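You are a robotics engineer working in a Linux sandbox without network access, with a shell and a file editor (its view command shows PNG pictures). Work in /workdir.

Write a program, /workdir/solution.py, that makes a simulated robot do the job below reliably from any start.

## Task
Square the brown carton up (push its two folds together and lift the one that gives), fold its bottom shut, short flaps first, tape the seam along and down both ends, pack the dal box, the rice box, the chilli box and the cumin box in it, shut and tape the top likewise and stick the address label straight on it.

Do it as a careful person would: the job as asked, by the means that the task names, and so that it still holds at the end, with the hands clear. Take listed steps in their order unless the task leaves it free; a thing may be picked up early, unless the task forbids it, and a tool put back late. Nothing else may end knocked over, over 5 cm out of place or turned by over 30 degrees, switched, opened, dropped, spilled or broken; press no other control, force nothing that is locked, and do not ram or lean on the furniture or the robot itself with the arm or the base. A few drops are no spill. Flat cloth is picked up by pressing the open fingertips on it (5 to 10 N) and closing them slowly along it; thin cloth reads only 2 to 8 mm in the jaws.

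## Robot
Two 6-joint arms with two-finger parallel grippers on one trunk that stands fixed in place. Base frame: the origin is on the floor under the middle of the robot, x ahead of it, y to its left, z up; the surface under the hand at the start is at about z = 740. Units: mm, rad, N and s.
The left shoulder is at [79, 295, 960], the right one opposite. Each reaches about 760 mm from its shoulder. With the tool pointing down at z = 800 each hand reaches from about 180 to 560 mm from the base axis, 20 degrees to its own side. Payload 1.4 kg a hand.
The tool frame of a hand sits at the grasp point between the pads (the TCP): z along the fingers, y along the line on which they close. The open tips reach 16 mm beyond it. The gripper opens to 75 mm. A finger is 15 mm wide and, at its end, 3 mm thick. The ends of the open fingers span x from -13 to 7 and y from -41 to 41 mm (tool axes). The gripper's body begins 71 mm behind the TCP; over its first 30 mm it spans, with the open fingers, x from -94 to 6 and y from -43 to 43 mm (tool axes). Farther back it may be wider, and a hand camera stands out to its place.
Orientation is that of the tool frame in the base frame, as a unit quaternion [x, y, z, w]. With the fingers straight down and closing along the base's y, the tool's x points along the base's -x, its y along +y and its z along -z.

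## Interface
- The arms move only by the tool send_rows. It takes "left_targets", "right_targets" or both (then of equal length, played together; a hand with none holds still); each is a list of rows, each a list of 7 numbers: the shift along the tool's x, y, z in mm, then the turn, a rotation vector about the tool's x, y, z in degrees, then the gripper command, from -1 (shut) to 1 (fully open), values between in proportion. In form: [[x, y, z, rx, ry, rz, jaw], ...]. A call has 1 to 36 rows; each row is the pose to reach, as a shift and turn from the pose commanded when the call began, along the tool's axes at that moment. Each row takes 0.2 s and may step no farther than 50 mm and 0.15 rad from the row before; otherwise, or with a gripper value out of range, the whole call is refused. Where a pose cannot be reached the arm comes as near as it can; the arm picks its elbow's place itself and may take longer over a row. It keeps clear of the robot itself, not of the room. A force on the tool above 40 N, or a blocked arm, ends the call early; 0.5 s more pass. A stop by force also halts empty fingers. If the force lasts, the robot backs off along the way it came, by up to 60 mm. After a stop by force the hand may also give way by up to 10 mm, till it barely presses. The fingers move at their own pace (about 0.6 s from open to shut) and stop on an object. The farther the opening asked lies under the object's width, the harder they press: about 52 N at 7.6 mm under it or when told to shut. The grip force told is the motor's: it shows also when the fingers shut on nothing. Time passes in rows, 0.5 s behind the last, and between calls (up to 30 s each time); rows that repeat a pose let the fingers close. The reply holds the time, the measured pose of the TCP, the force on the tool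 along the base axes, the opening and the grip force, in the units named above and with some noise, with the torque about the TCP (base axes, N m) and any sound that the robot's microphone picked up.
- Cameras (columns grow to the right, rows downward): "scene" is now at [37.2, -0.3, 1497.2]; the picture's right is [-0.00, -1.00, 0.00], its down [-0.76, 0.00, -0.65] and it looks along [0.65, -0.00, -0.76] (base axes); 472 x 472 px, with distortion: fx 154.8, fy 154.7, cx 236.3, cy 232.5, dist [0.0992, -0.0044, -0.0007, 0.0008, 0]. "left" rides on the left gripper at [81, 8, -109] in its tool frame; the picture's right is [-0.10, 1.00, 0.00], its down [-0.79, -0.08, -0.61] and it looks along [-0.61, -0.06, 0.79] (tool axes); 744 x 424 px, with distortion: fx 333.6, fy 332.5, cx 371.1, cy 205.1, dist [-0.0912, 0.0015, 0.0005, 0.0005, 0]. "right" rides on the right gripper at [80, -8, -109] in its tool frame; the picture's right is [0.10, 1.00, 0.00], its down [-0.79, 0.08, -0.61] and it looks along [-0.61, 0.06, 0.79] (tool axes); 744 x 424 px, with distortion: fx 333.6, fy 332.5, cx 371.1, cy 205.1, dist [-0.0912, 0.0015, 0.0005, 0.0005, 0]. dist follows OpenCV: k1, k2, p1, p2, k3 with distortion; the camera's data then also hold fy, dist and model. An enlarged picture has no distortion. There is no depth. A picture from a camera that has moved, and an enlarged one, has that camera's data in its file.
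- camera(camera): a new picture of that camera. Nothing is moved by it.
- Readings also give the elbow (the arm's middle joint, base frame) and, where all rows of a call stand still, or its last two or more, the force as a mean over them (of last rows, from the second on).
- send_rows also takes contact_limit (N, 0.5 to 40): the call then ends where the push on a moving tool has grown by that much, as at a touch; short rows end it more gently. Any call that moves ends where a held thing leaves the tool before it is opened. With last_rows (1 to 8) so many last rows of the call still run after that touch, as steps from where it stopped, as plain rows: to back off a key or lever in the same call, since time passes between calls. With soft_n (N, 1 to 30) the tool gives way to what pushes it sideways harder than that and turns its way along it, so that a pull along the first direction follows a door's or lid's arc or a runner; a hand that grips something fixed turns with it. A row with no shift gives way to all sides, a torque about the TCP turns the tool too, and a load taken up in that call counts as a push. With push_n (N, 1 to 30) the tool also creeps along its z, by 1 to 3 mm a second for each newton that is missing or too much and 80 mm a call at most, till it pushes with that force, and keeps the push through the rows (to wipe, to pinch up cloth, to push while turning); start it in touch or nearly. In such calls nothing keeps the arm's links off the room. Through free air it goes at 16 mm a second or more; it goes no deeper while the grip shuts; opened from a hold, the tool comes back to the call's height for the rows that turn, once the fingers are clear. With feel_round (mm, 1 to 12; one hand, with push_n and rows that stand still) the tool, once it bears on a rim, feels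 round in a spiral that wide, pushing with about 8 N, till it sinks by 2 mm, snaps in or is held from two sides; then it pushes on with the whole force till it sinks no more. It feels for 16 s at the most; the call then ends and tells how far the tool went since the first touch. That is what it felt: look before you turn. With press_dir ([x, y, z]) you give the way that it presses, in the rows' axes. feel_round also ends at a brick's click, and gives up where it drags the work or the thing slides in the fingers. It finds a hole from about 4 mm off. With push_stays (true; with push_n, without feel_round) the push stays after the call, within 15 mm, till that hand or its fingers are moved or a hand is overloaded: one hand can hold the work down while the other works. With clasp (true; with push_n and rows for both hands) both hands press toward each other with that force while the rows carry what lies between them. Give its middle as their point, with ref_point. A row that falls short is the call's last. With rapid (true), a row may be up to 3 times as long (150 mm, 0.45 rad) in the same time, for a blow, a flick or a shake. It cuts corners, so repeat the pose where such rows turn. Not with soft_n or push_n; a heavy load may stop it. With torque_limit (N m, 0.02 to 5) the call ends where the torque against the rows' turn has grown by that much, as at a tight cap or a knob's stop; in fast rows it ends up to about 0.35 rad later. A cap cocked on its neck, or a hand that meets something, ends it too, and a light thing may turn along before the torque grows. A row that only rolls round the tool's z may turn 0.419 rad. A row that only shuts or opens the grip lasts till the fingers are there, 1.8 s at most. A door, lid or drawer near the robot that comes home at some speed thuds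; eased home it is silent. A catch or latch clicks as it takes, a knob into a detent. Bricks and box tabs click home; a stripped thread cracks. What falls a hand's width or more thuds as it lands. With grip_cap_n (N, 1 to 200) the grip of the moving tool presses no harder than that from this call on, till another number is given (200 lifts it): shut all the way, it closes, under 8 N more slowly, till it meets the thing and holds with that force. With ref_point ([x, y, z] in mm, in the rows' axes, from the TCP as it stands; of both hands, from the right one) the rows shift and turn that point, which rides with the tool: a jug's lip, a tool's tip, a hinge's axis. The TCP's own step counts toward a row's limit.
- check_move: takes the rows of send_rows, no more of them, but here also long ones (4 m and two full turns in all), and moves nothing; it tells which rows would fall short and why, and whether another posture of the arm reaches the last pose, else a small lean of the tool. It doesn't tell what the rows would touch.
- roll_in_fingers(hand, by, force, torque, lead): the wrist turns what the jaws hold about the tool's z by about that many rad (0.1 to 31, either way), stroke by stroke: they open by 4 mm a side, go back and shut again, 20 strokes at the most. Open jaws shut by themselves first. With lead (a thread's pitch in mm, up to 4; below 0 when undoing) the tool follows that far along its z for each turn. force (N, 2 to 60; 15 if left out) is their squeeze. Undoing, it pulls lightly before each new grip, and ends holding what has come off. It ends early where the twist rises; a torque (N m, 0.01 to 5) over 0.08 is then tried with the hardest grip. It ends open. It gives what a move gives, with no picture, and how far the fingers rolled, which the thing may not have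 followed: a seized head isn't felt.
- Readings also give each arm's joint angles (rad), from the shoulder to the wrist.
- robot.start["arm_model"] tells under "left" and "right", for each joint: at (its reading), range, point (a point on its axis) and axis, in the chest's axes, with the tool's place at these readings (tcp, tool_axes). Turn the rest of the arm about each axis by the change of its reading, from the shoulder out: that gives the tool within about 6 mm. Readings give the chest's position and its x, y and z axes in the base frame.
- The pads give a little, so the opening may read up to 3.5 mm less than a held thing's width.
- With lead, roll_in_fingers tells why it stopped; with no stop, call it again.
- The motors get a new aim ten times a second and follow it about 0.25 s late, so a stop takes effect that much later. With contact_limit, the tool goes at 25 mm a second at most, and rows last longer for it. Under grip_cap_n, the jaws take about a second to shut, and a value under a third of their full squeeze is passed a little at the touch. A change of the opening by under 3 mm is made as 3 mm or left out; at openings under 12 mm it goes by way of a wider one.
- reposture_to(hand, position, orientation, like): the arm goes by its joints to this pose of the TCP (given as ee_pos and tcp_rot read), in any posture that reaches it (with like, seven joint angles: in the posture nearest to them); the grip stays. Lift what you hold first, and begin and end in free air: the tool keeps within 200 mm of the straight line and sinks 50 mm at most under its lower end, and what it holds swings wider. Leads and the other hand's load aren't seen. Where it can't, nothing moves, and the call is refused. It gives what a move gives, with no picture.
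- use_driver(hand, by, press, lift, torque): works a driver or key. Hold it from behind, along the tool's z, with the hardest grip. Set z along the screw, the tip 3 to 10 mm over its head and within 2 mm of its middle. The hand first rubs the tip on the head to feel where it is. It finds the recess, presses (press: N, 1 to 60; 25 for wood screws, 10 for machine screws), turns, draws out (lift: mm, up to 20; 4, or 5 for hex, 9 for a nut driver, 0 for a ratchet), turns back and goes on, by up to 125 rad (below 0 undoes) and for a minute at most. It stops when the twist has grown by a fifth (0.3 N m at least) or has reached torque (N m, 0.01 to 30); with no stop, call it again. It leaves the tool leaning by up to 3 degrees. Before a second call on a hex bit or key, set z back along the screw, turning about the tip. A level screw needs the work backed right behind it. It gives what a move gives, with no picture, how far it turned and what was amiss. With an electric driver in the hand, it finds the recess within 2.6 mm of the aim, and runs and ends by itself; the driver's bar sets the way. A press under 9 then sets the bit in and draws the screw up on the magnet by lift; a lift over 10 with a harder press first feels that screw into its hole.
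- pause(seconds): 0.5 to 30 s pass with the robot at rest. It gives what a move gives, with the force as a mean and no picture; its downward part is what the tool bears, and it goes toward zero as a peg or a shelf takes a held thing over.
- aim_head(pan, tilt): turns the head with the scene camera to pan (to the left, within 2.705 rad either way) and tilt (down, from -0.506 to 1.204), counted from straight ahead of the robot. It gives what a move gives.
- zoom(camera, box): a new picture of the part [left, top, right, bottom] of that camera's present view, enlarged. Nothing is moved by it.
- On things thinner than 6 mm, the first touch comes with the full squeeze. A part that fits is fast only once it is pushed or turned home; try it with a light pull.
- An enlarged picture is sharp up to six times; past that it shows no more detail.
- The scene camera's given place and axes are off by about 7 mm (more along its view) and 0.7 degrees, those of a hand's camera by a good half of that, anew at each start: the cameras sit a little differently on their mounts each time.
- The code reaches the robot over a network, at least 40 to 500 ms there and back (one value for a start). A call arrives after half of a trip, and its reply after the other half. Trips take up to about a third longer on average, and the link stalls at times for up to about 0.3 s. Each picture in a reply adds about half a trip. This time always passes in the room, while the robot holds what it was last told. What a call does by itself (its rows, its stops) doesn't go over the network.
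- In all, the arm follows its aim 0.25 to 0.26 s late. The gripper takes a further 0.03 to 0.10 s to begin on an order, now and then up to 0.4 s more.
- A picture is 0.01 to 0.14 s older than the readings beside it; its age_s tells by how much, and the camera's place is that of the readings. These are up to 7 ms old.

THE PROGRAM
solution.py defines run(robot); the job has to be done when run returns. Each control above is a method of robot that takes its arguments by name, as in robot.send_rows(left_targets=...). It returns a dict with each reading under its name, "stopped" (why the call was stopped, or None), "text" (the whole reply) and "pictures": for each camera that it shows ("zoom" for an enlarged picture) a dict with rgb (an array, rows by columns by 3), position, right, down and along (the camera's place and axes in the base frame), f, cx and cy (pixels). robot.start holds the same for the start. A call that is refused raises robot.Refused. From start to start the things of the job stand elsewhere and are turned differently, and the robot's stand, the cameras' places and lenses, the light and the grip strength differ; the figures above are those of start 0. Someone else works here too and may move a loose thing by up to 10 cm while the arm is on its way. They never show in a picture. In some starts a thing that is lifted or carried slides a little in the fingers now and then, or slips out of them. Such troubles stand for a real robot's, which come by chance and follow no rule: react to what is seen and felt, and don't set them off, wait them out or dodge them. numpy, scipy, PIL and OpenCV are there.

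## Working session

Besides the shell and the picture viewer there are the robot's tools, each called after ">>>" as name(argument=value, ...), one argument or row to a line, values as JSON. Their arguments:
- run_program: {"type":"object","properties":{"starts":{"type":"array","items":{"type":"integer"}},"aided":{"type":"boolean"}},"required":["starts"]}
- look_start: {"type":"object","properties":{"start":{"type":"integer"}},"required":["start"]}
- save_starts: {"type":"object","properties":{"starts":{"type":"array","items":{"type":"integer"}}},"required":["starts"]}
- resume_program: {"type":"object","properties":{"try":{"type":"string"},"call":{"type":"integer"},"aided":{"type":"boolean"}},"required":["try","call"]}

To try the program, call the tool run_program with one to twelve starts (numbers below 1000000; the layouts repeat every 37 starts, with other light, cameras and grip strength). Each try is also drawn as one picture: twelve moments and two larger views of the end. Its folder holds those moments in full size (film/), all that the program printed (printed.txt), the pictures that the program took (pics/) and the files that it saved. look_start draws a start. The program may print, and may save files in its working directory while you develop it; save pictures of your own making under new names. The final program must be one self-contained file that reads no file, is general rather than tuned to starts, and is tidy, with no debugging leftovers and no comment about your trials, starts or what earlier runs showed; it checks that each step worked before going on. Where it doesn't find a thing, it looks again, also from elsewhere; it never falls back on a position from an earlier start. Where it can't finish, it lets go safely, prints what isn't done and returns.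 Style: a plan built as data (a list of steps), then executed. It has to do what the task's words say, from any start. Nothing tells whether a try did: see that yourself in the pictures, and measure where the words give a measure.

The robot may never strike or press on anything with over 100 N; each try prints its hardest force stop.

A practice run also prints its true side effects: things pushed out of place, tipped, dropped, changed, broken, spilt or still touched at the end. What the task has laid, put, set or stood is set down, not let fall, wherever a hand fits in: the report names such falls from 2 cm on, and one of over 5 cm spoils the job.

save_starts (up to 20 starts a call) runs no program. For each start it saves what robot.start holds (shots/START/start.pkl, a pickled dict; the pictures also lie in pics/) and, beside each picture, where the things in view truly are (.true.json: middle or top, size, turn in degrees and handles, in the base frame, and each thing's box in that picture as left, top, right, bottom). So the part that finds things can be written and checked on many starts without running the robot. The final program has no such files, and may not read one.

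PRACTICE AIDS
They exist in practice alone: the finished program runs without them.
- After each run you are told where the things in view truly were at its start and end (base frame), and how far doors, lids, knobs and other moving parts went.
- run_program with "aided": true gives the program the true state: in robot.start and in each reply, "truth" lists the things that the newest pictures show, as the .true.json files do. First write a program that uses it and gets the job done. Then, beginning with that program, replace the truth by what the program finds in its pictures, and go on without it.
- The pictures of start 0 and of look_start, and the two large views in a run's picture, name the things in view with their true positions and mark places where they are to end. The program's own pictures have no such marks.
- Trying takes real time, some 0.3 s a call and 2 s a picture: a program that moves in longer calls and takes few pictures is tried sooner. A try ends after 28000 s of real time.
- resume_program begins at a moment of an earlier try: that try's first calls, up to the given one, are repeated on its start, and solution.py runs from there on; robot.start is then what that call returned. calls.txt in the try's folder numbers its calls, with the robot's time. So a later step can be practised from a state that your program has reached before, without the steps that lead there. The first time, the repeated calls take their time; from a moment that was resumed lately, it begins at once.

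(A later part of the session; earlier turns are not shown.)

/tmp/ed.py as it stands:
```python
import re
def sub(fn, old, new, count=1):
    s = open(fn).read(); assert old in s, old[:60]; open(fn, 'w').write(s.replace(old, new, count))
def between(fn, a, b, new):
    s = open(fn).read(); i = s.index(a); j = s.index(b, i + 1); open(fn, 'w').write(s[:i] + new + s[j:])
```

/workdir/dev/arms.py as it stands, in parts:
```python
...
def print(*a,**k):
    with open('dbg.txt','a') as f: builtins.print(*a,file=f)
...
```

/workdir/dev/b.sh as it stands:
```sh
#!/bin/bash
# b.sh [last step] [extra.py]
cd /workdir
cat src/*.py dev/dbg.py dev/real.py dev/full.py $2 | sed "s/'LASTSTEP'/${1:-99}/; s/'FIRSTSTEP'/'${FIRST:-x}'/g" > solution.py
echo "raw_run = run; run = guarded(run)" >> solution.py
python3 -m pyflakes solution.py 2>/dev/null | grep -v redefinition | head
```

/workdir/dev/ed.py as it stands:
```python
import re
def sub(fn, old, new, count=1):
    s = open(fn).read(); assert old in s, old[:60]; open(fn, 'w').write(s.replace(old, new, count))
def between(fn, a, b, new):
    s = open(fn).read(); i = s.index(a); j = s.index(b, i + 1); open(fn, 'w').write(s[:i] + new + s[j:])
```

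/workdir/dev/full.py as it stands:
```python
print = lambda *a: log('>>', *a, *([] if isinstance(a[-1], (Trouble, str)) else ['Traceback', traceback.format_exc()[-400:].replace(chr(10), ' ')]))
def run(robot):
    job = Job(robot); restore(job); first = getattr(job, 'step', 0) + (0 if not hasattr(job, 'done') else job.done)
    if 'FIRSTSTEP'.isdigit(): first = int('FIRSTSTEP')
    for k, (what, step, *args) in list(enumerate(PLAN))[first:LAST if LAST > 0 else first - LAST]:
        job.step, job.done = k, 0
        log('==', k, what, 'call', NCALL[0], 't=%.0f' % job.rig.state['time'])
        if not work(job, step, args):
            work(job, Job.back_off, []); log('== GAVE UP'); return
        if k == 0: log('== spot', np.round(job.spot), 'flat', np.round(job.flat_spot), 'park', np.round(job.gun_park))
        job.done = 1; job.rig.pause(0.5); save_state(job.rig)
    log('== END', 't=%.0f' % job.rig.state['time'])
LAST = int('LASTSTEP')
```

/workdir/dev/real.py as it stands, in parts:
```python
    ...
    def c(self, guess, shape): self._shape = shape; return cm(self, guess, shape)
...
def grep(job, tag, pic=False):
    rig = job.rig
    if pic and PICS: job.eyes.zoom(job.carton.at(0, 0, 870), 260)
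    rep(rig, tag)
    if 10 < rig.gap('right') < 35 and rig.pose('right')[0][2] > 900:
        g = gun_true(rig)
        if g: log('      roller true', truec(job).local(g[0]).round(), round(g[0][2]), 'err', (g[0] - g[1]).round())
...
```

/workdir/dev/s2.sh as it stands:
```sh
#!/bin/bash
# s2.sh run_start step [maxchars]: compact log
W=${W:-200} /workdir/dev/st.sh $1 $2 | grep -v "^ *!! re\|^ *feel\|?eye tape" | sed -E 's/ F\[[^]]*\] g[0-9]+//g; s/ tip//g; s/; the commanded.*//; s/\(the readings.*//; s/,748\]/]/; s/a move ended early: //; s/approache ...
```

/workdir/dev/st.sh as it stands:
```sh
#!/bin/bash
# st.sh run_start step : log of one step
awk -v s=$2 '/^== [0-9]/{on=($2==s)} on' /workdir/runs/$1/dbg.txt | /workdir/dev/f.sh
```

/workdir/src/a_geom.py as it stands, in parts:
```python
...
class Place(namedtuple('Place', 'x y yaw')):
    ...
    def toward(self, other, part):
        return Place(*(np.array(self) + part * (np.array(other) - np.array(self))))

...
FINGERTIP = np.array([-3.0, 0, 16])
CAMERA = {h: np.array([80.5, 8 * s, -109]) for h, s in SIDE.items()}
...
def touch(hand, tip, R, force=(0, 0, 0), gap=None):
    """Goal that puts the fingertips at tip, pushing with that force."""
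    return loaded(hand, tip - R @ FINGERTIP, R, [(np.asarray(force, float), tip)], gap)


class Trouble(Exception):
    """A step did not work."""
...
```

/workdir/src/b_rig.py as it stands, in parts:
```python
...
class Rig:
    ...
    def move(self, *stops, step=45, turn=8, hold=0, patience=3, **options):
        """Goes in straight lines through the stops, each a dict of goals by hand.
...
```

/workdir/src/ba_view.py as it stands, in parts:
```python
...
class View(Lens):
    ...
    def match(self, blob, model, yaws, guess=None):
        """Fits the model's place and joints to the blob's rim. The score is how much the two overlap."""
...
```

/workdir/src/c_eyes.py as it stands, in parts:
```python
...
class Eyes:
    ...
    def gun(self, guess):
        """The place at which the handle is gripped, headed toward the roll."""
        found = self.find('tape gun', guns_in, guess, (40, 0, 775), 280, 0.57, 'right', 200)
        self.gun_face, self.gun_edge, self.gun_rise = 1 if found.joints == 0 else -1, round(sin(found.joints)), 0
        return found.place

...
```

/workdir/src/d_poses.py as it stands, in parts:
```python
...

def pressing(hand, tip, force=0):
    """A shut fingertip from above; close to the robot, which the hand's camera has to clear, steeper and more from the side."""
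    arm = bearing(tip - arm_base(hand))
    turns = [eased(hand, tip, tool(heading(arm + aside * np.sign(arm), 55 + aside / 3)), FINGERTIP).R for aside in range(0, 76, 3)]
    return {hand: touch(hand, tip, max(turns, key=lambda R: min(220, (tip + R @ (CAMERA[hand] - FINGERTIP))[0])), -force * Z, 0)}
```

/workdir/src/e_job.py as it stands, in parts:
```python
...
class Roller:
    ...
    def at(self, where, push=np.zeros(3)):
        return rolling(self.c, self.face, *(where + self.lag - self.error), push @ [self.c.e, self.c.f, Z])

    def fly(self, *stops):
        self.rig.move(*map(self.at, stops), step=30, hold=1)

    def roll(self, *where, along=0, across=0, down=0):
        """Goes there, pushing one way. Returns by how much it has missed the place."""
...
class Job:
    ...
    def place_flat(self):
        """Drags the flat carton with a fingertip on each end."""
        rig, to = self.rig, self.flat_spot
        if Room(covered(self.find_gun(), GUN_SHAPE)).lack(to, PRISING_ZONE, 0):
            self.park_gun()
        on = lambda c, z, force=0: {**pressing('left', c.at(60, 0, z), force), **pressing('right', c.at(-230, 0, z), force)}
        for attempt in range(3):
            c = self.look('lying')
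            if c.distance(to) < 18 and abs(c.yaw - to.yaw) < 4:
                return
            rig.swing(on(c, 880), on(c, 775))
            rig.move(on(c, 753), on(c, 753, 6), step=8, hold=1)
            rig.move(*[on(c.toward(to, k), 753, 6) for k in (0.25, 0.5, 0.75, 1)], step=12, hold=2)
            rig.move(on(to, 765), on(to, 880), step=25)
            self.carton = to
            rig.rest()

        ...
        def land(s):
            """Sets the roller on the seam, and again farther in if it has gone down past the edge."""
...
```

>>> run_program(
  starts=[30],
  aided=true,
)

```text
start 30: the program ran to its end; ended at 116 s after 146 calls; force stops 0; side effects: none; picture: runs/125_start30/film.png
truly, at the start (base frame, mm): brown carton middle [239.0, -204.0, 742.0], turned -132.0 degrees; dal box middle [458.0, 119.0, 773.0], turned -3.0 degrees; brown carton inside top [206.0, -174.0, 828.0], turned -132.0 degrees; rice box middle [364.0, -48.0, 773.0], turned -129.0 degrees; chilli box middle [501.0, -43.0, 770.0], turned 127.0 degrees; cumin box middle [569.0, -193.0, 770.0], turned -109.0 degrees; address label middle [141.0, -662.0, 815.0], turned -158.0 degrees; brown carton front top flap middle [309.0, -266.0, 742.0], turned to 0.0 degrees (shut 90.0, open 0.0); brown carton left top flap middle [330.0, -237.0, 749.0], turned to 0.0 degrees (shut 90.0, open 0.0); brown carton left wall middle [262.0, -177.0, 749.0], turned to 2.0 degrees (shut 90.0, open 0.0); brown carton back top flap middle [197.0, -393.0, 752.0], turned to 0.0 degrees (shut 90.0, open 0.0); brown carton back wall middle [126.0, -331.0, 752.0], turned to 178.0 degrees (shut 90.0, open 0.0); brown carton left bottom flap middle [195.0, -118.0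, 749.0], turned to 0.0 degrees (shut 90.0, open 0.0); brown carton front bottom flap middle [169.0, -141.0, 742.0], turned to 0.0 degrees (shut 90.0, open 0.0); brown carton back bottom flap middle [56.0, -269.0, 752.0], turned to 0.0 degrees (shut 90.0, open 0.0); leaflet middle [475.0, -512.0, 873.0], turned -136.0 degrees
truly, at the end (base frame, mm): brown carton middle [239.0, -204.0, 742.0], turned -132.0 degrees; dal box middle [458.0, 119.0, 773.0], turned -3.0 degrees; brown carton inside top [206.0, -174.0, 828.0], turned -132.0 degrees; rice box middle [364.0, -48.0, 773.0], turned -129.0 degrees; chilli box middle [501.0, -43.0, 770.0], turned 127.0 degrees; cumin box middle [569.0, -193.0, 770.0], turned -109.0 degrees; address label middle [141.0, -662.0, 815.0], turned -158.0 degrees; leaflet middle [475.0, -512.0, 873.0], turned -136.0 degrees; label feeder middle [150.0, -686.0, 777.0], turned -158.0 degrees; brown carton back top flap middle [197.0, -393.0, 752.0], turned to 0.0 degrees (shut 90.0, open 0.0); brown carton back wall middle [126.0, -331.0, 752.0], turned to 178.0 degrees (shut 90.0, open 0.0); red tape gun middle [-28.0, -481.0, 769.0], turned -32.0 degrees; brown carton front top flap middle [309.0, -266.0, 742.0], turned to 0.0 degrees (shut 90.0, open 0.0); brown carton left top flap middle [330.0, -237.0, 749.0], turned to 0.0 degrees (shut 90.0, open 0.0)
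truly, parts that move: brown carton front top flap turns from 90 (shut) to 0 (open) degrees: 0 at the start, 0 to 0 on the way, 0 at the end; brown carton left top flap turns from 90 (shut) to 0 (open) degrees: 0 at the start, 0 to 0 on the way, 0 at the end; brown carton left wall turns from 90 (shut) to 0 (open) degrees: 2 at the start, 2 to 2 on the way, 2 at the end; brown carton back top flap turns from 90 (shut) to 0 (open) degrees: 0 at the start, 0 to 0 on the way, 0 at the end; brown carton back wall turns from 90 (shut) to 0 (open) degrees: 178 at the start, 178 to 178 on the way, 178 at the end; brown carton left bottom flap turns from 90 (shut) to 0 (open) degrees: 0 at the start, 0 to 0 on the way, 0 at the end; brown carton front bottom flap turns from 90 (shut) to 0 (open) degrees: 0 at the start, 0 to 0 on the way, 0 at the end; brown carton back bottom flap turns from 90 (shut) to 0 (open) degrees: 0 at the start, 0 to 0 on the way, 0 at the end
Trouble: cannot find the tape gun
Trouble: cannot find the tape gun
Trouble: cannot find the tape gun
Not done: find the things; make room; square the carton up; lay the tape gun ready; stand the carton bottom up; fold the short flaps of the bottom; fold the long flaps of the bottom; tape one end and half the seam of the bottom; turn the carton round; hold the flaps of the bottom down; tape the other end and half of the bottom; see that the seam of the bottom is taped all along; turn the carton over; pack the dal box; pack the rice box; pack the chilli box; pack the cumin box; fold the short flaps of the top; fold the long flaps of the top; tape one end and half the seam of the top; turn the carton round; hold the flaps of the top down; tape the other end and half of the top; see that the seam of the top is taped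 all along; stick the label on; put the tape gun back
```

```bash
cd /workdir && python3 - <<'EOF'
exec(open('dev/ed.py').read())
sub('src/d_poses.py','''def pressing(hand, tip, force=0):
    """A shut fingertip from above; close to the robot, which the hand's camera has to clear, steeper and more from the side."""
''','''def pressing(hand, tip, force=0, way=np.zeros(3)):
    """A shut fingertip from above; close to the robot, which the hand's camera has to clear, steeper and more from the side.

    If it drags a thing along a way, friction is allowed for, or else the slanted finger would dig in."""
''')
sub('src/d_poses.py','''    return {hand: touch(hand, tip, max(turns, key=lambda R: min(220, (tip + R @ (CAMERA[hand] - FINGERTIP))[0])), -force * Z, 0)}
''','''    R = max(turns, key=lambda R: min(220, (tip + R @ (CAMERA[hand] - FINGERTIP))[0]))
    return {hand: touch(hand, tip, R, force * (0.45 * way / max(np.linalg.norm(way), 50) - Z), 0)}
''')
sub('src/e_job.py','''        on = lambda c, z, force=0: {**pressing('left', c.at(60, 0, z), force), **pressing('right', c.at(-230, 0, z), force)}
''','''        on = lambda at, z, force=0, moving=False: {
            h: pressing(h, at.at(s, 0, z), force, moving * (to.at(s) - c.at(s)))[h] for h, s in (('left', 60), ('right', -230))}
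''')
sub('src/e_job.py','''            rig.move(*[on(c.toward(to, k), 753, 6) for k in (0.25, 0.5, 0.75, 1)], step=12, hold=2)
''','''            rig.move(*[on(c.toward(to, k), 753, 6, True) for k in (0.1, 0.4, 0.7, 1)], step=12, hold=2)
            grep(self, 'dragged')
''')
EOF
dev/b.sh 3; dev/s2.sh 124_start140 10 3000; echo; dev/s2.sh 124_start137 7 2500; sed -n '/def roll_tape/,/# -- the label/p' src/e_job.py
```

```text
== 10 tape the other end and half of the bottom call 272 t=675;touch t=712 l[461 32 928] e[48 -42 102] | r[466 -91 1129] e[1 1 -10] i:([450,-30,921],82); roller true [-15 5] 942 err [6 19 13];side t=721 l[461 32 928] e[48 -42 102] | r[572 -85 1089] e[2 -4 -29] i:([443,-29,921],82) btf:5; roller true [-2 113] 900 err [5 14 12]; roller true [-133 -13] 903 err [1 9 12];wall t=736 l[457 28 929] e[46 -39 99] | r[433 -197 1059] e[-3 -31 -52] i:([450,-30,921],82); roller true [-133 -7] 872 err [7 7 13];wall t=742 l[456 28 929] e[46 -39 99] | r[435 -167 1125] e[1 -1 -35] i:([450,-29,921],82); roller true [-72 -10] 946 err [2 13 16];top t=756 l[460 30 932] e[31 -29 77] | r[438 -176 1128] e[1 -14 28] i:([451,-29,921],82); roller true [-119 -8] 940 err [8 13 13];mid t=764 l[461 30 932] e[31 -29 77] | r[478 -67 1107] e[-13 -62 10] i:([454,-29,921],82) lbf:92.5; roller true [-123 -20] 936 err [1 -15 11]; moved carton [452 -23 81] [473 27 85];bare [-84 110] t=785 l[461 31 932] e[31 -28 77] i:([472,21,921],85) lw:87.8 lbf:92.5;clasped t=812 l[480 145 856] e[18 25 -6] | r[461 -92 862] e[16 -22 -2] i:([473,23,925],86) lw:87.8 lbf:92.4;rolled t=816 l[460 92 857] e[19 23 -13] | r[433 -145 867] e[13 -17 -3] i:([449,-29,927],84) lw:87.8 lbf:92.3;down t=817 l[462 91 856] e[21 22 1] | r[434 -146 856] e[14 -18 0] i:([450,-32,921],84) lw:87.8 lbf:92.3;held t=844 l[459 31 928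] e[53 -40 102] i:([450,-32,921],84) lbf:92.3;touch t=880 l[459 30 928] e[52 -41 103] | r[467 -96 1129] e[1 1 -10] i:([450,-32,921],84) lbf:92.3; roller true [-17 6] 942 err [6 19 14];side t=888 l[459 30 928] e[52 -42 103] | r[575 -81 1090] e[4 -4 -32] i:([443,-31,921],84) lbf:92.3 btf:4.3; roller true [-2 111] 901 err [4 14 12]; roller true [-133 -5] 902 err [8 8 12];wall t=902 l[456 26 928] e[52 -39 100] | r[439 -199 1060] e[-2 -32 -51] i:([449,-32,921],84) lbf:92.3; roller true [-133 -3] 872 err [10 8 13];wall t=908 l[456 26 928] e[52 -39 100] | r[440 -168 1124] e[1 -1 -38] i:([449,-31,921],84) lbf:92.3; roller true [-74 -11] 944 err [2 13 16];top t=922 l[459 29 932] e[34 -28 78] | r[443 -176 1128] e[2 -15 30] i:([449,-31,921],84) lbf:92.3; roller true [-120 -6] 940 err [9 13 13];mid t=930 l[459 29 931] e[34 -28 78] | r[477 -65 1108] e[-11 -62 12] i:([454,-26,921],83) lbf:92.6 btf:-3.1; roller true [-122 -18] 936 err [2 -15 11]; moved carton [453 -25 84] [471 32 86];bare [-64 110] t=951 l[459 29 932] e[34 -28 78] i:([469,26,921],87) lw:87.7 lbf:92.5;clasped t=979 l[475 151 856] e[19 25 -6] | r[462 -87 860] e[16 -21 -4] i:([469,28,923],87) lw:87.7 lbf:92.5;rolled t=982 l[461 92 858] e[19 23 -12] | r[433 -144 868] e[13 -17 -3] i:([448,-28,928],83) lw:87.7 lbf:92.3;down t=984 l[463 91 856] e[22 22 1] | r[434 -146 857] e[14 -18 1] i:([449,-31,922],83) lw:87.7 lbf:92.3;held t=1010 l[458 31 928] e[51 -40 102] i:([448,-31,921],83) lbf:92.3;touch t=1046 l[457 31 928] e[50 -41 102] | r[466 -92 1126] e[1 1 -10] i:([448,-31,921],83) lbf:92.3; roller true [-16 5] 941 err [4 18 15];side t=1054 l[457 31 928] e[5


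== 7 tape one end and half the seam of the bottom call 171 t=358;lag [-1 -2 2] t=385 l[397 160 905] e[9 14 -7] | r[400 -86 905] e[1 -12 -8] i:([399,38,921],-92) fbf:53.4 bbf:53.4;lag [-0 -1 -0] t=386 l[391 159 906] e[8 14 -7] | r[405 -87 905] e[3 -12 -7] i:([399,37,921],-90) fbf:53.3 bbf:53.4;far t=430 l[310 -24 913] e[1 0 0] | r[432 -16 929] e[34 16 64] i:([401,39,921],-88) fbf:50.2;held t=444 l[396 97 929] e[58 -33 85] | r[440 -19 928] e[42 14 64] i:([397,39,921],-88);shut t=452 l[397 97 930] e[58 -33 85] i:([401,39,921],-88);touch t=484 l[403 96 930] e[59 -33 86] | r[428 -24 1136] e[0 2 -8] i:([401,39,921],-88); roller true [-32 8] 941 err [5 9 6];side t=492 l[403 96 930] e[59 -33 86] | r[531 -3 1096] e[4 -4 -28] i:([396,39,921],-88) btf:-3; roller true [-19 116] 902 err [8 7 6]; roller true [-138 -5] 901 err [9 0 6];wall t=504 l[401 91 932] e[58 -32 84] | r[415 -124 1066] e[3 -32 -50] i:([401,39,921],-88); roller true [-138 -7] 873 err [6 -0 7];wall t=510 l[401 91 932] e[58 -32 85] | r[408 -93 1131] e[2 0 -36] i:([403,40,921],-88); roller true [-75 -8] 944 err [6 4 8];top t=523 l[404 92 935] e[40 -25 67] | r[416 -101 1134] e[4 -14 28] i:([403,40,921],-88); roller true [-125 -11] 939 err [4 4 7];mid t=530 l[403 92 935] e[40 -25 67] | r[437 12 1103] e[-2 -65 0] i:([407,40,921],-88) lw:87.8 rbf:92.3; roller true [-127 -27] 936 err [1 -18 10]; moved carton [402 39 92] [417 102 92];bare [-102 110] t=550 l[403 92 935] e[40 -25 67] i:([420,106,921],-87) lw:87.7 rbf:92.3 btf:2.8;lag [-0 -1 -0] t=579 l[394 160 905] e[6 14 -7] | r[405 -86 903] e[6 -12 -10] i:([419,42,921],-85) lw:87.7 rbf:92.2;far t=619 l[334 -29 913] e[2 0 0] | r[451 -6 929] e[26 20 64] i:([425,42,921],-84) rbf:92.2;held t=634 l[419 99 930] e[67 -31 91] | r[451 -6 929] e[27 20 64] i:([425,42,921],-84) lw:87.7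 rbf:92.2;shut t=640 l[419 99 930] e[67 -31 91] i:([425,42,921],-84) lw:87.7 rbf:92.2;touch t=673 l[420 99 929] e[67 -32 90] | r[456 -18 1134] e[0 3 -10] i:([425,42,921],-84) lw:87.7 rbf:92.2; roller true [-30 6] 942 err [4 11 8];side t=681 l[420 99 929] e[67 -32 90] | r[557 14 1096] e[5 -3 -33] i:([418,42,921],-84) lw:87.7 rbf:92.2 btf:-4; roller true [-16 118] 903 err [10 7 7]; roller true [-138 -3] 903 err [9 1 8];wall t=693 l[417 95 930] e[65 -31 88] | r[449 -120 1065] e[5 -32 -51] i:([424,42,921],-84) lw:87.7 rbf:92.2; roller true [-139 -2] 873 err [9 0 8];wall t=698 l[417 95 930] e[65 -31 88] | r[445 -87 1130] e[2 0 -40] i:([424,43,921],-84) lw:87.7 rbf:92.2; roller true [-78 -6] 942 

    def roll_tape(self, side):
        """Feels where the roller is, and rolls it the way that it pays the tape out, which depends on how the gun lay."""
        rig, top = self.rig, FACE[side]
        gun = Roller(rig, self.look(side), self.eyes.gun_face)
        end, far, crest = -END - ROLLER_RADIUS, HALF + ROLLER_SIDE, top + ROLLER_RADIUS
        hold = lambda *force: rig.move(holding(gun.c, top, *force))
        rig.move({**on_gun(self.gun, True, 190, True), **holding(gun.c, top, 22)}, step=30)
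        rig.swing(gun.at((-230, 0, top + 70)))
        gun.fly((-45, 0, top + 70), (-45, 0, crest + 15))
        gun.feel(2, -45, 0, crest, down=2.5)
        grep(self, 'touch')
        gun.fly((-45, 0, top + 45), (-25, far + 30, top + 45), (-25, far + 30, top - 30))
        gun.feel(1, -25, far, top - 30, across=-3)
        grep(self, 'side')
        gun.fly((-25, far + 25, top - 28), (-25, far + 25, top + 50), (-80, 30, top + 50), (end - 35, 0, top + 45))
        gun.fly((end - 30, 0, top - 30))
        hold(22, 2)
        gun.feel(0, end, 0, top - 30, along=4.5)
        grep(self, 'feel')

        def along_wall(first, last):
            """The tape is heard as it comes off the roll; if it isn't, the roller runs beside the seam."""
            for aside in (13, -26, 13):
                rig.heard = ''
                gun.roll(end, 0, first, along=5)
                grep(self, 'wall')
                gun.roll(end, 0, last, along=5)
                grep(self, 'wall')
                if 'rip' in rig.heard:
                    break
                gun.error[1] += aside
                gun.fly((end - 20, 0, last), (end - 20, 0, first))

        def land(s):
            """Sets the roller on the seam, and again farther in if it has gone down past the edge."""
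            for attempt in range(3):
                gun.roll(s, 0, crest + 14)
                if all(gun.roll(s, 0, crest, down=force)[2] > -15 for force in (3.5, 7.5)):
                    grep(self, 'top')
                    return
                gun.fly((end - 15, 0, top - 10), (end - 15, 0, crest + 25))
                gun.error[0] -= 8
            raise Trouble('the roller does not stay on the seam')

        if gun.face > 0:
            along_wall(top - 58, top - 4)
            gun.roll(end - 3, 0, crest + 16)
            hold(16)
            land(-118)
            gun.roll(14, 0, crest, down=7.5)
            grep(self, 'mid')
            gun.fly((10, 0, top + 25), (0, 0, top + 110))
        else:
            gun.fly((end - 20, 0, top - 30), (end - 20, 0, top + 45), (14, 0, top + 45))
            land(14)
            gun.roll(-118, 0, crest, down=7.5)
            grep(self, 'mid')
            gun.fly((-118, 0, top + 30), (end - 40, 0, top + 30))
            gun.roll(end - 30, 0, top - 22)
            along_wall(top - 18, top - 62)
            gun.fly((end - 15, 0, top - 55), (end - 90, 0, top - 20))
        gun.fly((-230, 0, top + 70))

    # -- the label
```

>>> run_program(
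  starts=[131,124],
  aided=true,
)

```text
start 131: the program ran to its end; ended at 157 s after 95 calls; force stops 0; side effects: none; picture: runs/126_start131/film.png
truly, at the start (base frame, mm): dal box middle [292.0, 272.0, 773.0], turned -93.0 degrees; brown carton inside top [385.0, 90.0, 828.0], turned -122.0 degrees; rice box middle [362.0, 409.0, 773.0], turned 165.0 degrees; chilli box middle [222.0, 157.0, 770.0], turned 97.0 degrees; cumin box middle [649.0, 225.0, 770.0], turned 166.0 degrees; address label middle [647.0, -373.0, 815.0], turned -84.0 degrees; brown carton back bottom flap middle [253.0, -28.0, 752.0], turned to 0.0 degrees (shut 90.0, open 0.0); brown carton back wall middle [332.0, -78.0, 752.0], turned to 178.0 degrees (shut 90.0, open 0.0); brown carton left bottom flap middle [365.0, 144.0, 749.0], turned to 0.0 degrees (shut 90.0, open 0.0); brown carton back top flap middle [412.0, -127.0, 752.0], turned to 0.0 degrees (shut 90.0, open 0.0); brown carton front bottom flap middle [343.0, 116.0, 742.0], turned to 0.0 degrees (shut 90.0, open 0.0); brown carton left wall middle [441.0, 96.0, 749.0], turned to 2.0 degrees (shut 90.0, open 0.0); brown carton front top flap middle [502.0, 17.0, 742.0], turned to 0.0 degrees (shut 90.0, open 0.0); brown carton left top flap middle [517.0, 49.0, 749.0], turned to 0.0 degrees (shut 90.0, open 0.0)
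truly, at the end (base frame, mm): brown carton middle [438.0, 83.0, 742.0], turned -85.0 degrees; dal box middle [536.0, 432.0, 773.0], turned 129.0 degrees; rice box middle [361.0, 457.0, 773.0], turned 174.0 degrees; chilli box middle [222.0, 157.0, 770.0], turned 97.0 degrees; cumin box middle [649.0, 225.0, 770.0], turned 166.0 degrees; address label middle [647.0, -373.0, 815.0], turned -84.0 degrees; red tape gun middle [409.0, -480.0, 769.0], turned -6.0 degrees; brown carton left bottom flap middle [337.0, 202.0, 828.0], turned to 0.0 degrees (shut 90.0, open 0.0); brown carton left wall middle [427.0, 210.0, 828.0], turned to 93.5 degrees (shut 90.0, open 0.0)
truly, parts that move: brown carton back bottom flap turns from 90 (shut) to 0 (open) degrees: 0 at the start, 0 to 0 on the way, 0 at the end; brown carton back wall turns from 90 (shut) to 0 (open) degrees: 178 at the start, 45 to 178 on the way, 86.4 at the end; brown carton left bottom flap turns from 90 (shut) to 0 (open) degrees: 0 at the start, 0 to 0 on the way, 0 at the end; brown carton back top flap turns from 90 (shut) to 0 (open) degrees: 0 at the start, 0 to 0 on the way, 0 at the end; brown carton front bottom flap turns from 90 (shut) to 0 (open) degrees: 0 at the start, 0 to 0 on the way, 0 at the end; brown carton left wall turns from 90 (shut) to 0 (open) degrees: 2 at the start, 2 to 135 on the way, 93.5 at the end; brown carton front top flap turns from 90 (shut) to 0 (open) degrees: 0 at the start, 0 to 0 on the way, 0 at the end; brown carton left top flap turns from 90 (shut) to 0 (open) degrees: 0 at the start, 0 to 0 on the way, -0 at the end

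start 124: the program ran to its end; ended at 221 s after 122 calls; force stops 0; side effects: none; picture: runs/126_start124/film.png
truly, at the start (base frame, mm): brown carton middle [325.0, -120.0, 742.0], turned -84.0 degrees; dal box middle [245.0, 145.0, 773.0], turned -52.0 degrees; brown carton inside top [281.0, -124.0, 828.0], turned -84.0 degrees; rice box middle [417.0, 166.0, 773.0], turned -124.0 degrees; chilli box middle [527.0, 24.0, 770.0], turned -130.0 degrees; cumin box middle [512.0, 305.0, 770.0], turned -153.0 degrees; address label middle [612.0, -475.0, 815.0], turned -94.0 degrees; brown carton front bottom flap middle [232.0, -130.0, 742.0], turned to 0.0 degrees (shut 90.0, open 0.0); brown carton left bottom flap middle [232.0, -94.0, 749.0], turned to 0.0 degrees (shut 90.0, open 0.0); brown carton left wall middle [321.0, -85.0, 749.0], turned to 2.0 degrees (shut 90.0, open 0.0); brown carton back wall middle [343.0, -288.0, 752.0], turned to 178.0 degrees (shut 90.0, open 0.0); brown carton back bottom flap middle [250.0, -299.0, 752.0], turned to 0.0 degrees (shut 90.0, open 0.0); brown carton front top flap middle [418.0, -109.0, 742.0], turned to 0.0 degrees (shut 90.0, open 0.0); brown carton left top flap middle [411.0, -75.0, 749.0], turned to 0.0 degrees (shut 90.0, open 0.0); brown carton back top flap middle [437.0, -278.0, 752.0], turned to 0.0 degrees (shut 90.0, open 0.0)
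truly, at the end (base frame, mm): brown carton middle [444.0, -27.0, 742.0], turned -94.0 degrees; dal box middle [326.0, 344.0, 773.0], turned 50.0 degrees; rice box middle [609.0, 355.0, 773.0], turned -85.0 degrees; chilli box middle [253.0, 183.0, 770.0], turned -85.0 degrees; cumin box middle [521.0, 359.0, 770.0], turned -175.0 degrees; address label middle [612.0, -475.0, 815.0], turned -94.0 degrees; red tape gun middle [383.0, -585.0, 769.0], turned 3.0 degrees
truly, parts that move: brown carton front bottom flap turns from 90 (shut) to 0 (open) degrees: 0 at the start, 0 to 0 on the way, 0 at the end; brown carton left bottom flap turns from 90 (shut) to 0 (open) degrees: 0 at the start, 0 to 0 on the way, 0 at the end; brown carton left wall turns from 90 (shut) to 0 (open) degrees: 2 at the start, 2 to 135 on the way, 93.5 at the end; brown carton back wall turns from 90 (shut) to 0 (open) degrees: 178 at the start, 45 to 178 on the way, 86.5 at the end; brown carton back bottom flap turns from 90 (shut) to 0 (open) degrees: 0 at the start, 0 to 0 on the way, 0 at the end; brown carton front top flap turns from 90 (shut) to 0 (open) degrees: 0 at the start, 0 to 0 on the way, 0 at the end; brown carton left top flap turns from 90 (shut) to 0 (open) degrees: 0 at the start, 0 to 0 on the way, 0 at the end; brown carton back top flap turns from 90 (shut) to 0 (open) degrees: 0 at the start, 0 to 0 on the way, 0 at the end
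```

```bash
cd /workdir && for s in 131 124; do sed -n '/^== spot/p;/^== 2/,$p' runs/126_start$s/dbg.txt | cut -c1-200 | head -14; done
```

```text
== spot [444.  68.  97.] flat [441.  93.  97.] park [ 360. -500.   46.]
== 2 square the carton up call 73 t=89
raised -1 t=89  i:([385,90,828],-122,None)
dragged t=104 l tip[430 159 752] e[ 36 -16  26] F[ 0 -1  8] g0 | r tip[ 473 -135  761] e[11 10 20] F[-4  0  8] g0 i:([388,95,828],-85,None)
p32 20 t=124 l tip[431 210 749] e[ 15  34 -11] F[-2 11  3] g0 | r tip[ 456 -165  831] e[ 16 -35  -8] F[  0 -12   4] g0 i:([391,88,829],-86,None) lw:32.8
bent t=148 l tip[420 352 897] e[ 1 -2 -3] F[ 0  0 -1] g0 | r tip[438  86 870] e[ 5 16 26] F[-1  0  4] g0 i:([392,78,828],-85,None) lw:135
raised 94 t=156  i:([393,79,828],-85,None) lw:93.5
== END t=157
== spot [449. -27.  83.] flat [452.  -2.  83.] park [ 360. -500. -124.]
== 2 square the carton up call 100 t=152
raised -2 t=152  i:([281,-124,828],-84,None)
dragged t=166 l tip[466  57 758] e[ 20 -26  27] F[-2 -1  6] g0 | r tip[ 435 -229  764] e[27 -5 22] F[-2 -2 10] g0 i:([406,-5,828],-95,None)
p32 16 t=188 l tip[469 104 739] e[ 26  38 -10] F[ 2 12  2] g0 | r tip[ 420 -270  829] e[  5 -31 -12] F[ -2 -11   4] g0 i:([404,-1,828],-97,None) lw:31.3
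bent t=212 l tip[479 245 897] e[-1  0 -3] F[ 0  0 -1] g0 | r tip[450 -23 871] e[ 7 13 24] F[-2 -1  6] g0 i:([399,-24,828],-94,None) lw:135
raised 94 t=219  i:([399,-24,828],-94,None)
== END t=221
```

```bash
cd /workdir && python3 - <<'EOF'
import glob,re,numpy as np
rows=[]
for f in sorted(glob.glob('runs/11[58]_start*/dbg.txt')+glob.glob('runs/124_start*/dbg.txt')):
    L=open(f).read().split('\n'); step=None
    for i,l in enumerate(L):
        m=re.match(r'== (\d+)',l)
        if m: step=int(m[1])
        if l.startswith('top t=') and 'roller true' in L[i+1]:
            a=list(map(float,re.findall(r'-?\d+\.?\d*',L[i+1])[:3]))
            j=next((j for j in range(i+1,min(i+8,len(L))) if L[j].startswith('mid t=')),None)
            if j and 'roller true' in L[j+1] and a[0]<-60:
                b=list(map(float,re.findall(r'-?\d+\.?\d*',L[j+1])[:3]))
                rows.append((f.split('/')[1][4:].replace('start',''),step,*a,*b))
for lo,hi in ((7,11),(19,23)):
    R=[r for r in rows if lo<=r[1]<=hi]
    print('steps',lo,hi,len(R))
    for s in range(-130,-100,2):
        q=[r for r in R if s<=r[2]<s+2]
        if q: print('  s',s,'n',len(q),'stuck',sum(r[5]<-40 for r in q),'z ok',sorted(set(int(r[4]) for r in q if r[5]>=-40)),'z stuck',sorted(set(int(r[4]) for r in q if r[5]<-40)),sorted(set(r[0] for r in q if r[5]<-40)))
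    ok=np.array([r[5] for r in R if r[5]>=-40]); print('  end of good runs',np.percentile(ok,[0,10,50,90,100]))
EOF
dev/s2.sh 124_start143 7 1500; dev/s2.sh 124_start135 16 2200
```

```text
steps 7 11 76
  s -126 n 8 stuck 4 z ok [939, 940] z stuck [939, 940] ['137']
  s -124 n 5 stuck 2 z ok [940, 941] z stuck [940] ['143', '63']
  s -122 n 7 stuck 5 z ok [941] z stuck [937, 939] ['140']
  s -120 n 3 stuck 3 z ok [] z stuck [940] ['140']
  s -118 n 6 stuck 2 z ok [940, 941, 942] z stuck [940] ['137', '53']
  s -116 n 9 stuck 0 z ok [940, 941, 942] z stuck [] []
  s -114 n 4 stuck 0 z ok [941, 942] z stuck [] []
  s -112 n 7 stuck 0 z ok [940, 941, 942, 945] z stuck [] []
  s -110 n 9 stuck 0 z ok [940, 941, 942] z stuck [] []
  s -108 n 11 stuck 0 z ok [941, 942, 943] z stuck [] []
  s -106 n 3 stuck 0 z ok [942] z stuck [] []
  s -104 n 3 stuck 0 z ok [941, 942] z stuck [] []
  s -102 n 1 stuck 0 z ok [942] z stuck [] []
  end of good runs [ 8.  11.9 19.  26.1 31. ]
steps 19 23 50
  s -124 n 1 stuck 0 z ok [858] z stuck [] []
  s -122 n 1 stuck 0 z ok [858] z stuck [] []
  s -120 n 2 stuck 0 z ok [857, 858] z stuck [] []
  s -118 n 2 stuck 0 z ok [858] z stuck [] []
  s -116 n 5 stuck 0 z ok [857, 858] z stuck [] []
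  s -114 n 6 stuck 0 z ok [857, 858] z stuck [] []
  s -112 n 4 stuck 0 z ok [856, 857, 858] z stuck [] []
  s -110 n 10 stuck 0 z ok [857, 858] z stuck [] []
  s -108 n 10 stuck 0 z ok [857, 858, 859] z stuck [] []
  s -106 n 5 stuck 0 z ok [857, 858] z stuck [] []
  s -104 n 3 stuck 0 z ok [858] z stuck [] []
  s -102 n 1 stuck 0 z ok [858] z stuck [] []
  end of good runs [10.  12.  19.5 25.1 28. ]
== 7 tape one end and half the seam of the bottom call 171 t=388;touch t=422 l[447 76 926] e[49 -36 94] | r[478 -46 1152] e[0 1 -6] i:([455,27,921],-89) lw:87.7 rbf:92.9 ftf:3.6; roller true [-57 13] 942 err [13 -8 -10];side t=431 l[447 76 926] e[49 -36 94] | r[580 -24 1113] e[4 -1 -30] i:([450,27,921],-89) lw:87.7 rbf:92.9 ftf:6.8; roller true [-39 115] 900 err [11 -9 -13]; roller true [-140 -7] 890 err [13 -15 -16];wall t=446 l[444 70 927] e[48 -35 93] | r[462 -123 1085] e[4 -32 -53] i:([455,27,921],-89) lw:87.7 rbf:92.9 ftf:3.6; roller true [-139 -6] 869 err [11 -16 -16];wall t=450 l[444 70 927] e[48 -35 93] | r[465 -120 1136] e[6 -27 -66] i:([455,27,921],-89) lw:87.7 rbf:92.9 ftf:3.6; roller true [-140 -8] 920 err [11 -16 -16];top t=460 l[447 74 930] e[30 -26 71] | r[461 -106 1152] e[2 -1 33] i:([455,27,921],-89) lw:87.8 rbf:92.9 ftf:3.5; roller true [-123 -6] 940 err [13 -10 -12];mid t=467 l[447 74 929] e[30 -26 71] | r[486 -1 1120] e[-3 -59 3] i:([457,27,921],-89) lw:87.8 rbf:93.3; roller true [-128 -20] 936 err [7 -36 2]; ## 472 heard: thud stopped in row 9 (right hand): the held thing left the too; moved carton [456 21 90] [467 56 93];bare [-106 110] t=480 l[448 72 935] e[0 2 -3] i:([466,62,921],-87) lw:87.7 rbf:93.3; moved tape gun [384 -453 253] [466 -441 105];touch t=547 l[457 112 925] e[47 -32 90] | r[499 -138 1099] e[1 1 -11] i:([466,62,921],-87) lw:87.7 rbf:93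; roller true [-49 -3] 942 err [-5 0 -14];side t=556 l[457 112 925] e[47 -32 89] | r[605 -111 1061] e[8 

== 16 pack the cumin box call 375 t=940; ?eye cumin box None hand (85, 45, 60) [672 382 92] err [3 7 6]; ?eye cumin box None hand (85, 45, 60) [664 385 97] err [6 -1 7];>> Trouble: the cumin box is not in the carton; moved cumin box [664 385 97] [600 396 -32];half t=1319 l[392 -43 824] e[-3 4 -1] i:([430,8],90);in t=1321 l[386 -44 789] e[1 3 6] i:([430,8],90);
```

```bash
cd /workdir && python3 - <<'EOF'
exec(open('dev/ed.py').read())
between('src/e_job.py','        def land(s):','        if gun.face > 0:','''        def land(s, onward=0):
            """Sets the roller on the seam, and again farther in if it has gone down past the edge or sticks at the flaps' ends."""
            for attempt in range(4):
                gun.roll(s, 0, crest + 14)
                lag = gun.lag
                if any(gun.roll(s, 0, crest, down=force)[2] < -15 for force in (3.5, 7.5)):
                    gun.fly((end - 15, 0, top - 10), (end - 15, 0, crest + 25))
                elif onward and gun.roll(s + onward, 0, crest, down=7.5)[0] < -onward / 2:
                    grep(self, 'stuck')
                    gun.lag = lag
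                    gun.fly((s - 3, 0, crest + 18))
                else:
                    grep(self, 'top')
                    return
                gun.error[0] -= 8
            raise Trouble('the roller does not run on the seam')

''')
sub('src/e_job.py','            land(-118)\n','            land(-118, 22)\n')
EOF
sed -n '/^== 16/,/^== 17/p' runs/124_start135/dbg.txt | cut -c1-150 | head -30; grep -B6 -A3 "was blocked; the" runs/124_start135/dbg.txt | cut -c1-230; echo; grep -B9 -A2 "^>>" runs/124_start143/dbg.txt | cut -c1-200; sed -n '/def shut_long/,/# -- taping/p' src/e_job.py
```

```text
== 16 pack the cumin box call 375 t=940
  ## 963 stopped in row 4 (left hand): the held thing left the tool; the comman
  ## 1012 stopped in row 3 (left hand): the held thing left the tool; the comman
  ## 1062 stopped in row 3 (left hand): the held thing left the tool; the comman
  ## 1113 stopped in row 3 (left hand): the held thing left the tool; the comman
  ## 1162 stopped in row 3 (left hand): the held thing left the tool; the comman
   ?eye cumin box None hand (85, 45, 60) [672. 382.  92.] err [3. 7. 6.]
  ## 1212 stopped in row 3 (left hand): the held thing left the tool; the comman
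   ?eye cumin box None hand (85, 45, 60) [664. 385.  97.] err [ 6. -1.  7.]
  ## 1265 stopped in row 10 (left hand): the held thing left the tool; the comma
>> Trouble: the cumin box is not in the carton
   moved cumin box [664. 385.  97.] [600. 396. -32.]
half t=1319 l tip[392 -43 824] e[-3  4 -1] F[0 1 0] g44 i:([430,8,748],90,None)
in t=1321 l tip[386 -44 789] e[1 3 6] F[0 0 1] g44 i:([430,8,748],90,None)
== 17 fold the short flaps of the top call 493 t=1334
near 10 t=1432 l tip[378  47 913] e[-13  -7  -9] F[-4 -1  0] g0 | r tip[464  81 820] e[ 63  47 101] F[ 1 -2 18] g0 i:([447,7,748],91,None) ltf:102.6 rtf:106.9 ftf:7.5
near 60 t=1438 l tip[427  49 885] e[ 17 -19  33] F[-2  0  5] g0 | r tip[464  80 819] e[ 65  47 101] F[ 3 -1 19] g0 i:([447,7,748],91,None) ltf:102.7 rtf:106.9 ftf:52.4
drawn t=1466 l tip[405  46 900] e[0 0 1] F[-1  0  0] g0 | r tip[ 480 -140  949] e[ 0  0 -1] F[ 2  1 -2] g0 i:([447,7,748],91,None) rtf:82.6 ftf:32.9
long t=1484 l tip[417  46 838] e[ 55 -34  52] F[ 0  0 11] g0 | r tip[542  50 888] e[ 2 -9  0] F[ 0 -2  0] g0 i:([448,8,748],93,None)
  ## 1501 right hand out of reach, approached as far as the arm can: row 13 (row 13: the arm can't take that pose from this posture; short by 5.0 mm and 0.087 rad)
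far t=1502 l tip[372 -52 833] e[5 2 4] F[-6 -1  0] g0 | r tip[507 -25 900] e[ 53  24 112] F[6 2 4] g0 i:([446,8,748],92,None) rtf:87.2 ftf:48.2 btf:35.1
  ## 1510 right hand out of reach, approached as far as the arm can: row 6 (row 6: joint 6 at its end (1 is at the shoulder); short by 19.0 mm and 0.052 rad) the right forearm leant on something, up to 15 N stopped in row 6 (right
STOP pic 539 goal {'r': [518, -160, 923]} t=1510 l tip[329  10 940] e[0 0 0] F[-1  0 -1] g0 | r tip[567 -22 914] e[0 0 0] F[-6  3  2] g0 i:([419,9,748],80,None) rtf:86.3 ftf:48.1 btf:15.4
>> Trouble: a move ended early: stopped in row 6 (right hand): the arm was blocked; the commanded pose is now the measured one
  !! reach right 2 3 [569. -73. 934.] [  6. 100.  14. -98.   5. 145.] -26.9 ['work:1928', 'back_off:1083', 'move:220']
  ## 1511 right hand out of reach, approached as far as the arm can: row 2 (row 2: joint 6 at its end (1 is at the shoulder); short by 8.0 mm and 0.017 rad)
  !! reach right 0 4 [569. -73. 934.] [  6. 100.  14. -98.   5. 145.] -26.9 ['free_hand:1068', 'jaws:256', 'move:220']

== 18 fold the long flaps of the top call 491 t=1152
near 10 t=1162 l tip[377  61 908] e[-20 -10 -15] F[-6 -1  1] g0 | r tip[470  98 823] e[ 64  48 109] F[ 2 -2 20] g0 i:([453,27,748],93,None) ltf:100.8 rtf:106.9 ftf:11.4
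near 60 t=1168 l tip[412  60 884] e[ -2 -24  32] F[-12   4  14] g0 | r tip[470  98 823] e[ 67  48 110] F[ 4 -2 19] g0 i:([453,27,748],93,None) ltf:100.8 rtf:107 ftf:52.2
drawn t=1196 l tip[403  59 895] e[-7 -3 -4] F[-2  0  1] g0 | r tip[ 490 -121  947] e[ 1  0 -3] F[0 0 0] g0 i:([453,27,748],93,None) lw:87.7 ftf:41
long t=1213 l tip[426  59 848] e[ 58 -35  61] F[-1  1 16] g0 | r tip[554  65 890] e[  7 -13   2] F[-2 -4  1] g0 i:([463,31,748],97,None)
far t=1234 l tip[381 -39 829] e[-3 -2  0] F[-1  0  0] g0 | r tip[497  -5 854] e[28 22 72] F[ 0 -1 12] g0 i:([465,30,748],96,None) ftf:48.8
held t=1249 l tip[423  74 849] e[ 41 -44  95] F[-1 -1 24] g70 | r tip[501  -5 853] e[31 22 71] F[ 2  0 11] g0 i:([465,30,748],96,None) ftf:53.7
held t=1261 l tip[433  74 854] e[ 39 -45 102] F[-1  0 26] g70 | r tip[501  -5 853] e[32 22 71] F[ 2 -1 11] g0 i:([465,30,748],96,None) ftf:54.6
held t=1274 l tip[490  97 843] e[ 84 -24  94] F[ 5  0 19] g69 | r tip[502  -6 853] e[32 21 71] F[ 0  0 11] g0 i:([451,34,748],98,None) ftf:79.6
>> Trouble: the long flaps are not down
far t=1325 l tip[355 -40 829] e[ 0 -1  0] F[1 0 0] g0 | r tip[476 -15 853] e[32 21 68] F[-1  0 11] g0 i:([441,32,748],94,None) ftf:50.4
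held t=1339 l tip[429  85 843] e[ 61 -36  83] F[-2  0 20] g70 | r tip[485 -17 853] e[41 19 68] F[ 1  1 10] g0 i:([441,32,748],94,None)
    def shut_long(self, side, along, again=False):
        """The right hand folds the far long flap, while the left backs the carton up and then holds both flaps down."""
        rig, z, c = self.rig, FACE[side], self.follow(side).moved(along)
        rig.move(*[{**on_near_flap(c, z, 0, -16, off=near), **on_far_flap(c, z, 0, 45, off=far)} for near, far in ((25, 22), (15, 8))], step=20)
        rig.move(*[{**on_near_flap(c, z, 0, -16, backing(a, again)), **on_far_flap(c, z, a, *crease(a, again))}
                   for a in range(0, 96, 5)], step=12, hold=15)
        grep(self, 'far')
        rig.move(on_near_flap(c, z, 0, -10, off=25), on_near_flap(c.moved(60), z, 0, 80, off=50))
        self.follow(side)
        if self.strayed(1.3) or rig.tip('right')[2] > z + 25 + 25 * again:
            rig.move(on_far_flap(c, z, 70, 56, off=20), on_far_flap(c.moved(-120), z, 70, 56, off=50), step=20)
            rig.rest()
            raise Trouble('the far long flap did not fold as it should')
        self.press_flaps(z, 1)
        rig.move(on_far_flap(c, z, 90, 56, off=10), on_far_flap(c.moved(-120), z, 80, 56, off=50))
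        rig.rest('right')
        grep(self, 'shut', True)

    def press_flaps(self, z, ajar):
        """The left fingers come down on both long flaps and stay there. A near flap that is ajar would push them aside."""
        rig, c = self.rig, self.carton
        down = ((50, 0, -12, 0), (40, 3, -9, 2.5), (20, 5, 0, 2.5), (0, 8, 4, 1), (0, 14, 0, 0), (0, 22, 0, 0))
        for attempt in range(3):
            rig.swing(holding(c, z + 120, 0, s=110, t=-12 * ajar), holding(c, z + 72, 0, t=-12 * ajar))
            rig.move(*[holding(c, z + lift, force, t=t * ajar, away=away * ajar) for lift, force, t, away in down], step=8, hold=1)
            grep(self, 'held')
            miss = self.carton.local(rig.tip('left'))[1]
            if abs(miss) < 20 and -14 < rig.tip('left')[2] - z < 24:
                self.pressed = True
                return
            rig.move(holding(c, z, 0, t=miss), holding(c, z + 72, 0, t=miss), step=12)
            c = c.moved(t=-miss / 3)
        raise Trouble('the long flaps are not down')

    # -- taping
```

```bash
cd /workdir && ls && wc -l src/* && cat dev/b.sh && cat dev/fin.py
```

```text
dev
final_119.py
pics
runs
shots
solution.py
src
src_bak1
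src_bak10
src_bak11
src_bak12
src_bak13
src_bak14
src_bak2
src_bak3
src_bak4
src_bak5
src_bak6
src_bak7
src_bak8
src_bak9
start0
tools_list.py
v
  165 src/a_geom.py
  101 src/b_rig.py
  135 src/ba_view.py
   58 src/bb_table.py
   69 src/bc_models.py
  234 src/c_eyes.py
  235 src/d_poses.py
  934 src/e_job.py
   23 src/z_run.py
 1954 total
#!/bin/bash
# b.sh [last step] [extra.py]
cd /workdir
cat src/*.py dev/dbg.py dev/real.py dev/full.py $2 | sed "s/'LASTSTEP'/${1:-99}/; s/'FIRSTSTEP'/'${FIRST:-x}'/g" > solution.py
echo "raw_run = run; run = guarded(run)" >> solution.py
python3 -m pyflakes solution.py 2>/dev/null | grep -v redefinition | head
# builds the final solution.py from src/ without the development calls
import re,glob
s=''.join(open(f).read() for f in sorted(glob.glob('/workdir/src/*.py')))
s=re.sub(r'(?m)^ *(grep|record|log)\(.*\n','',s)
open('/workdir/solution.py','w').write(s)
```

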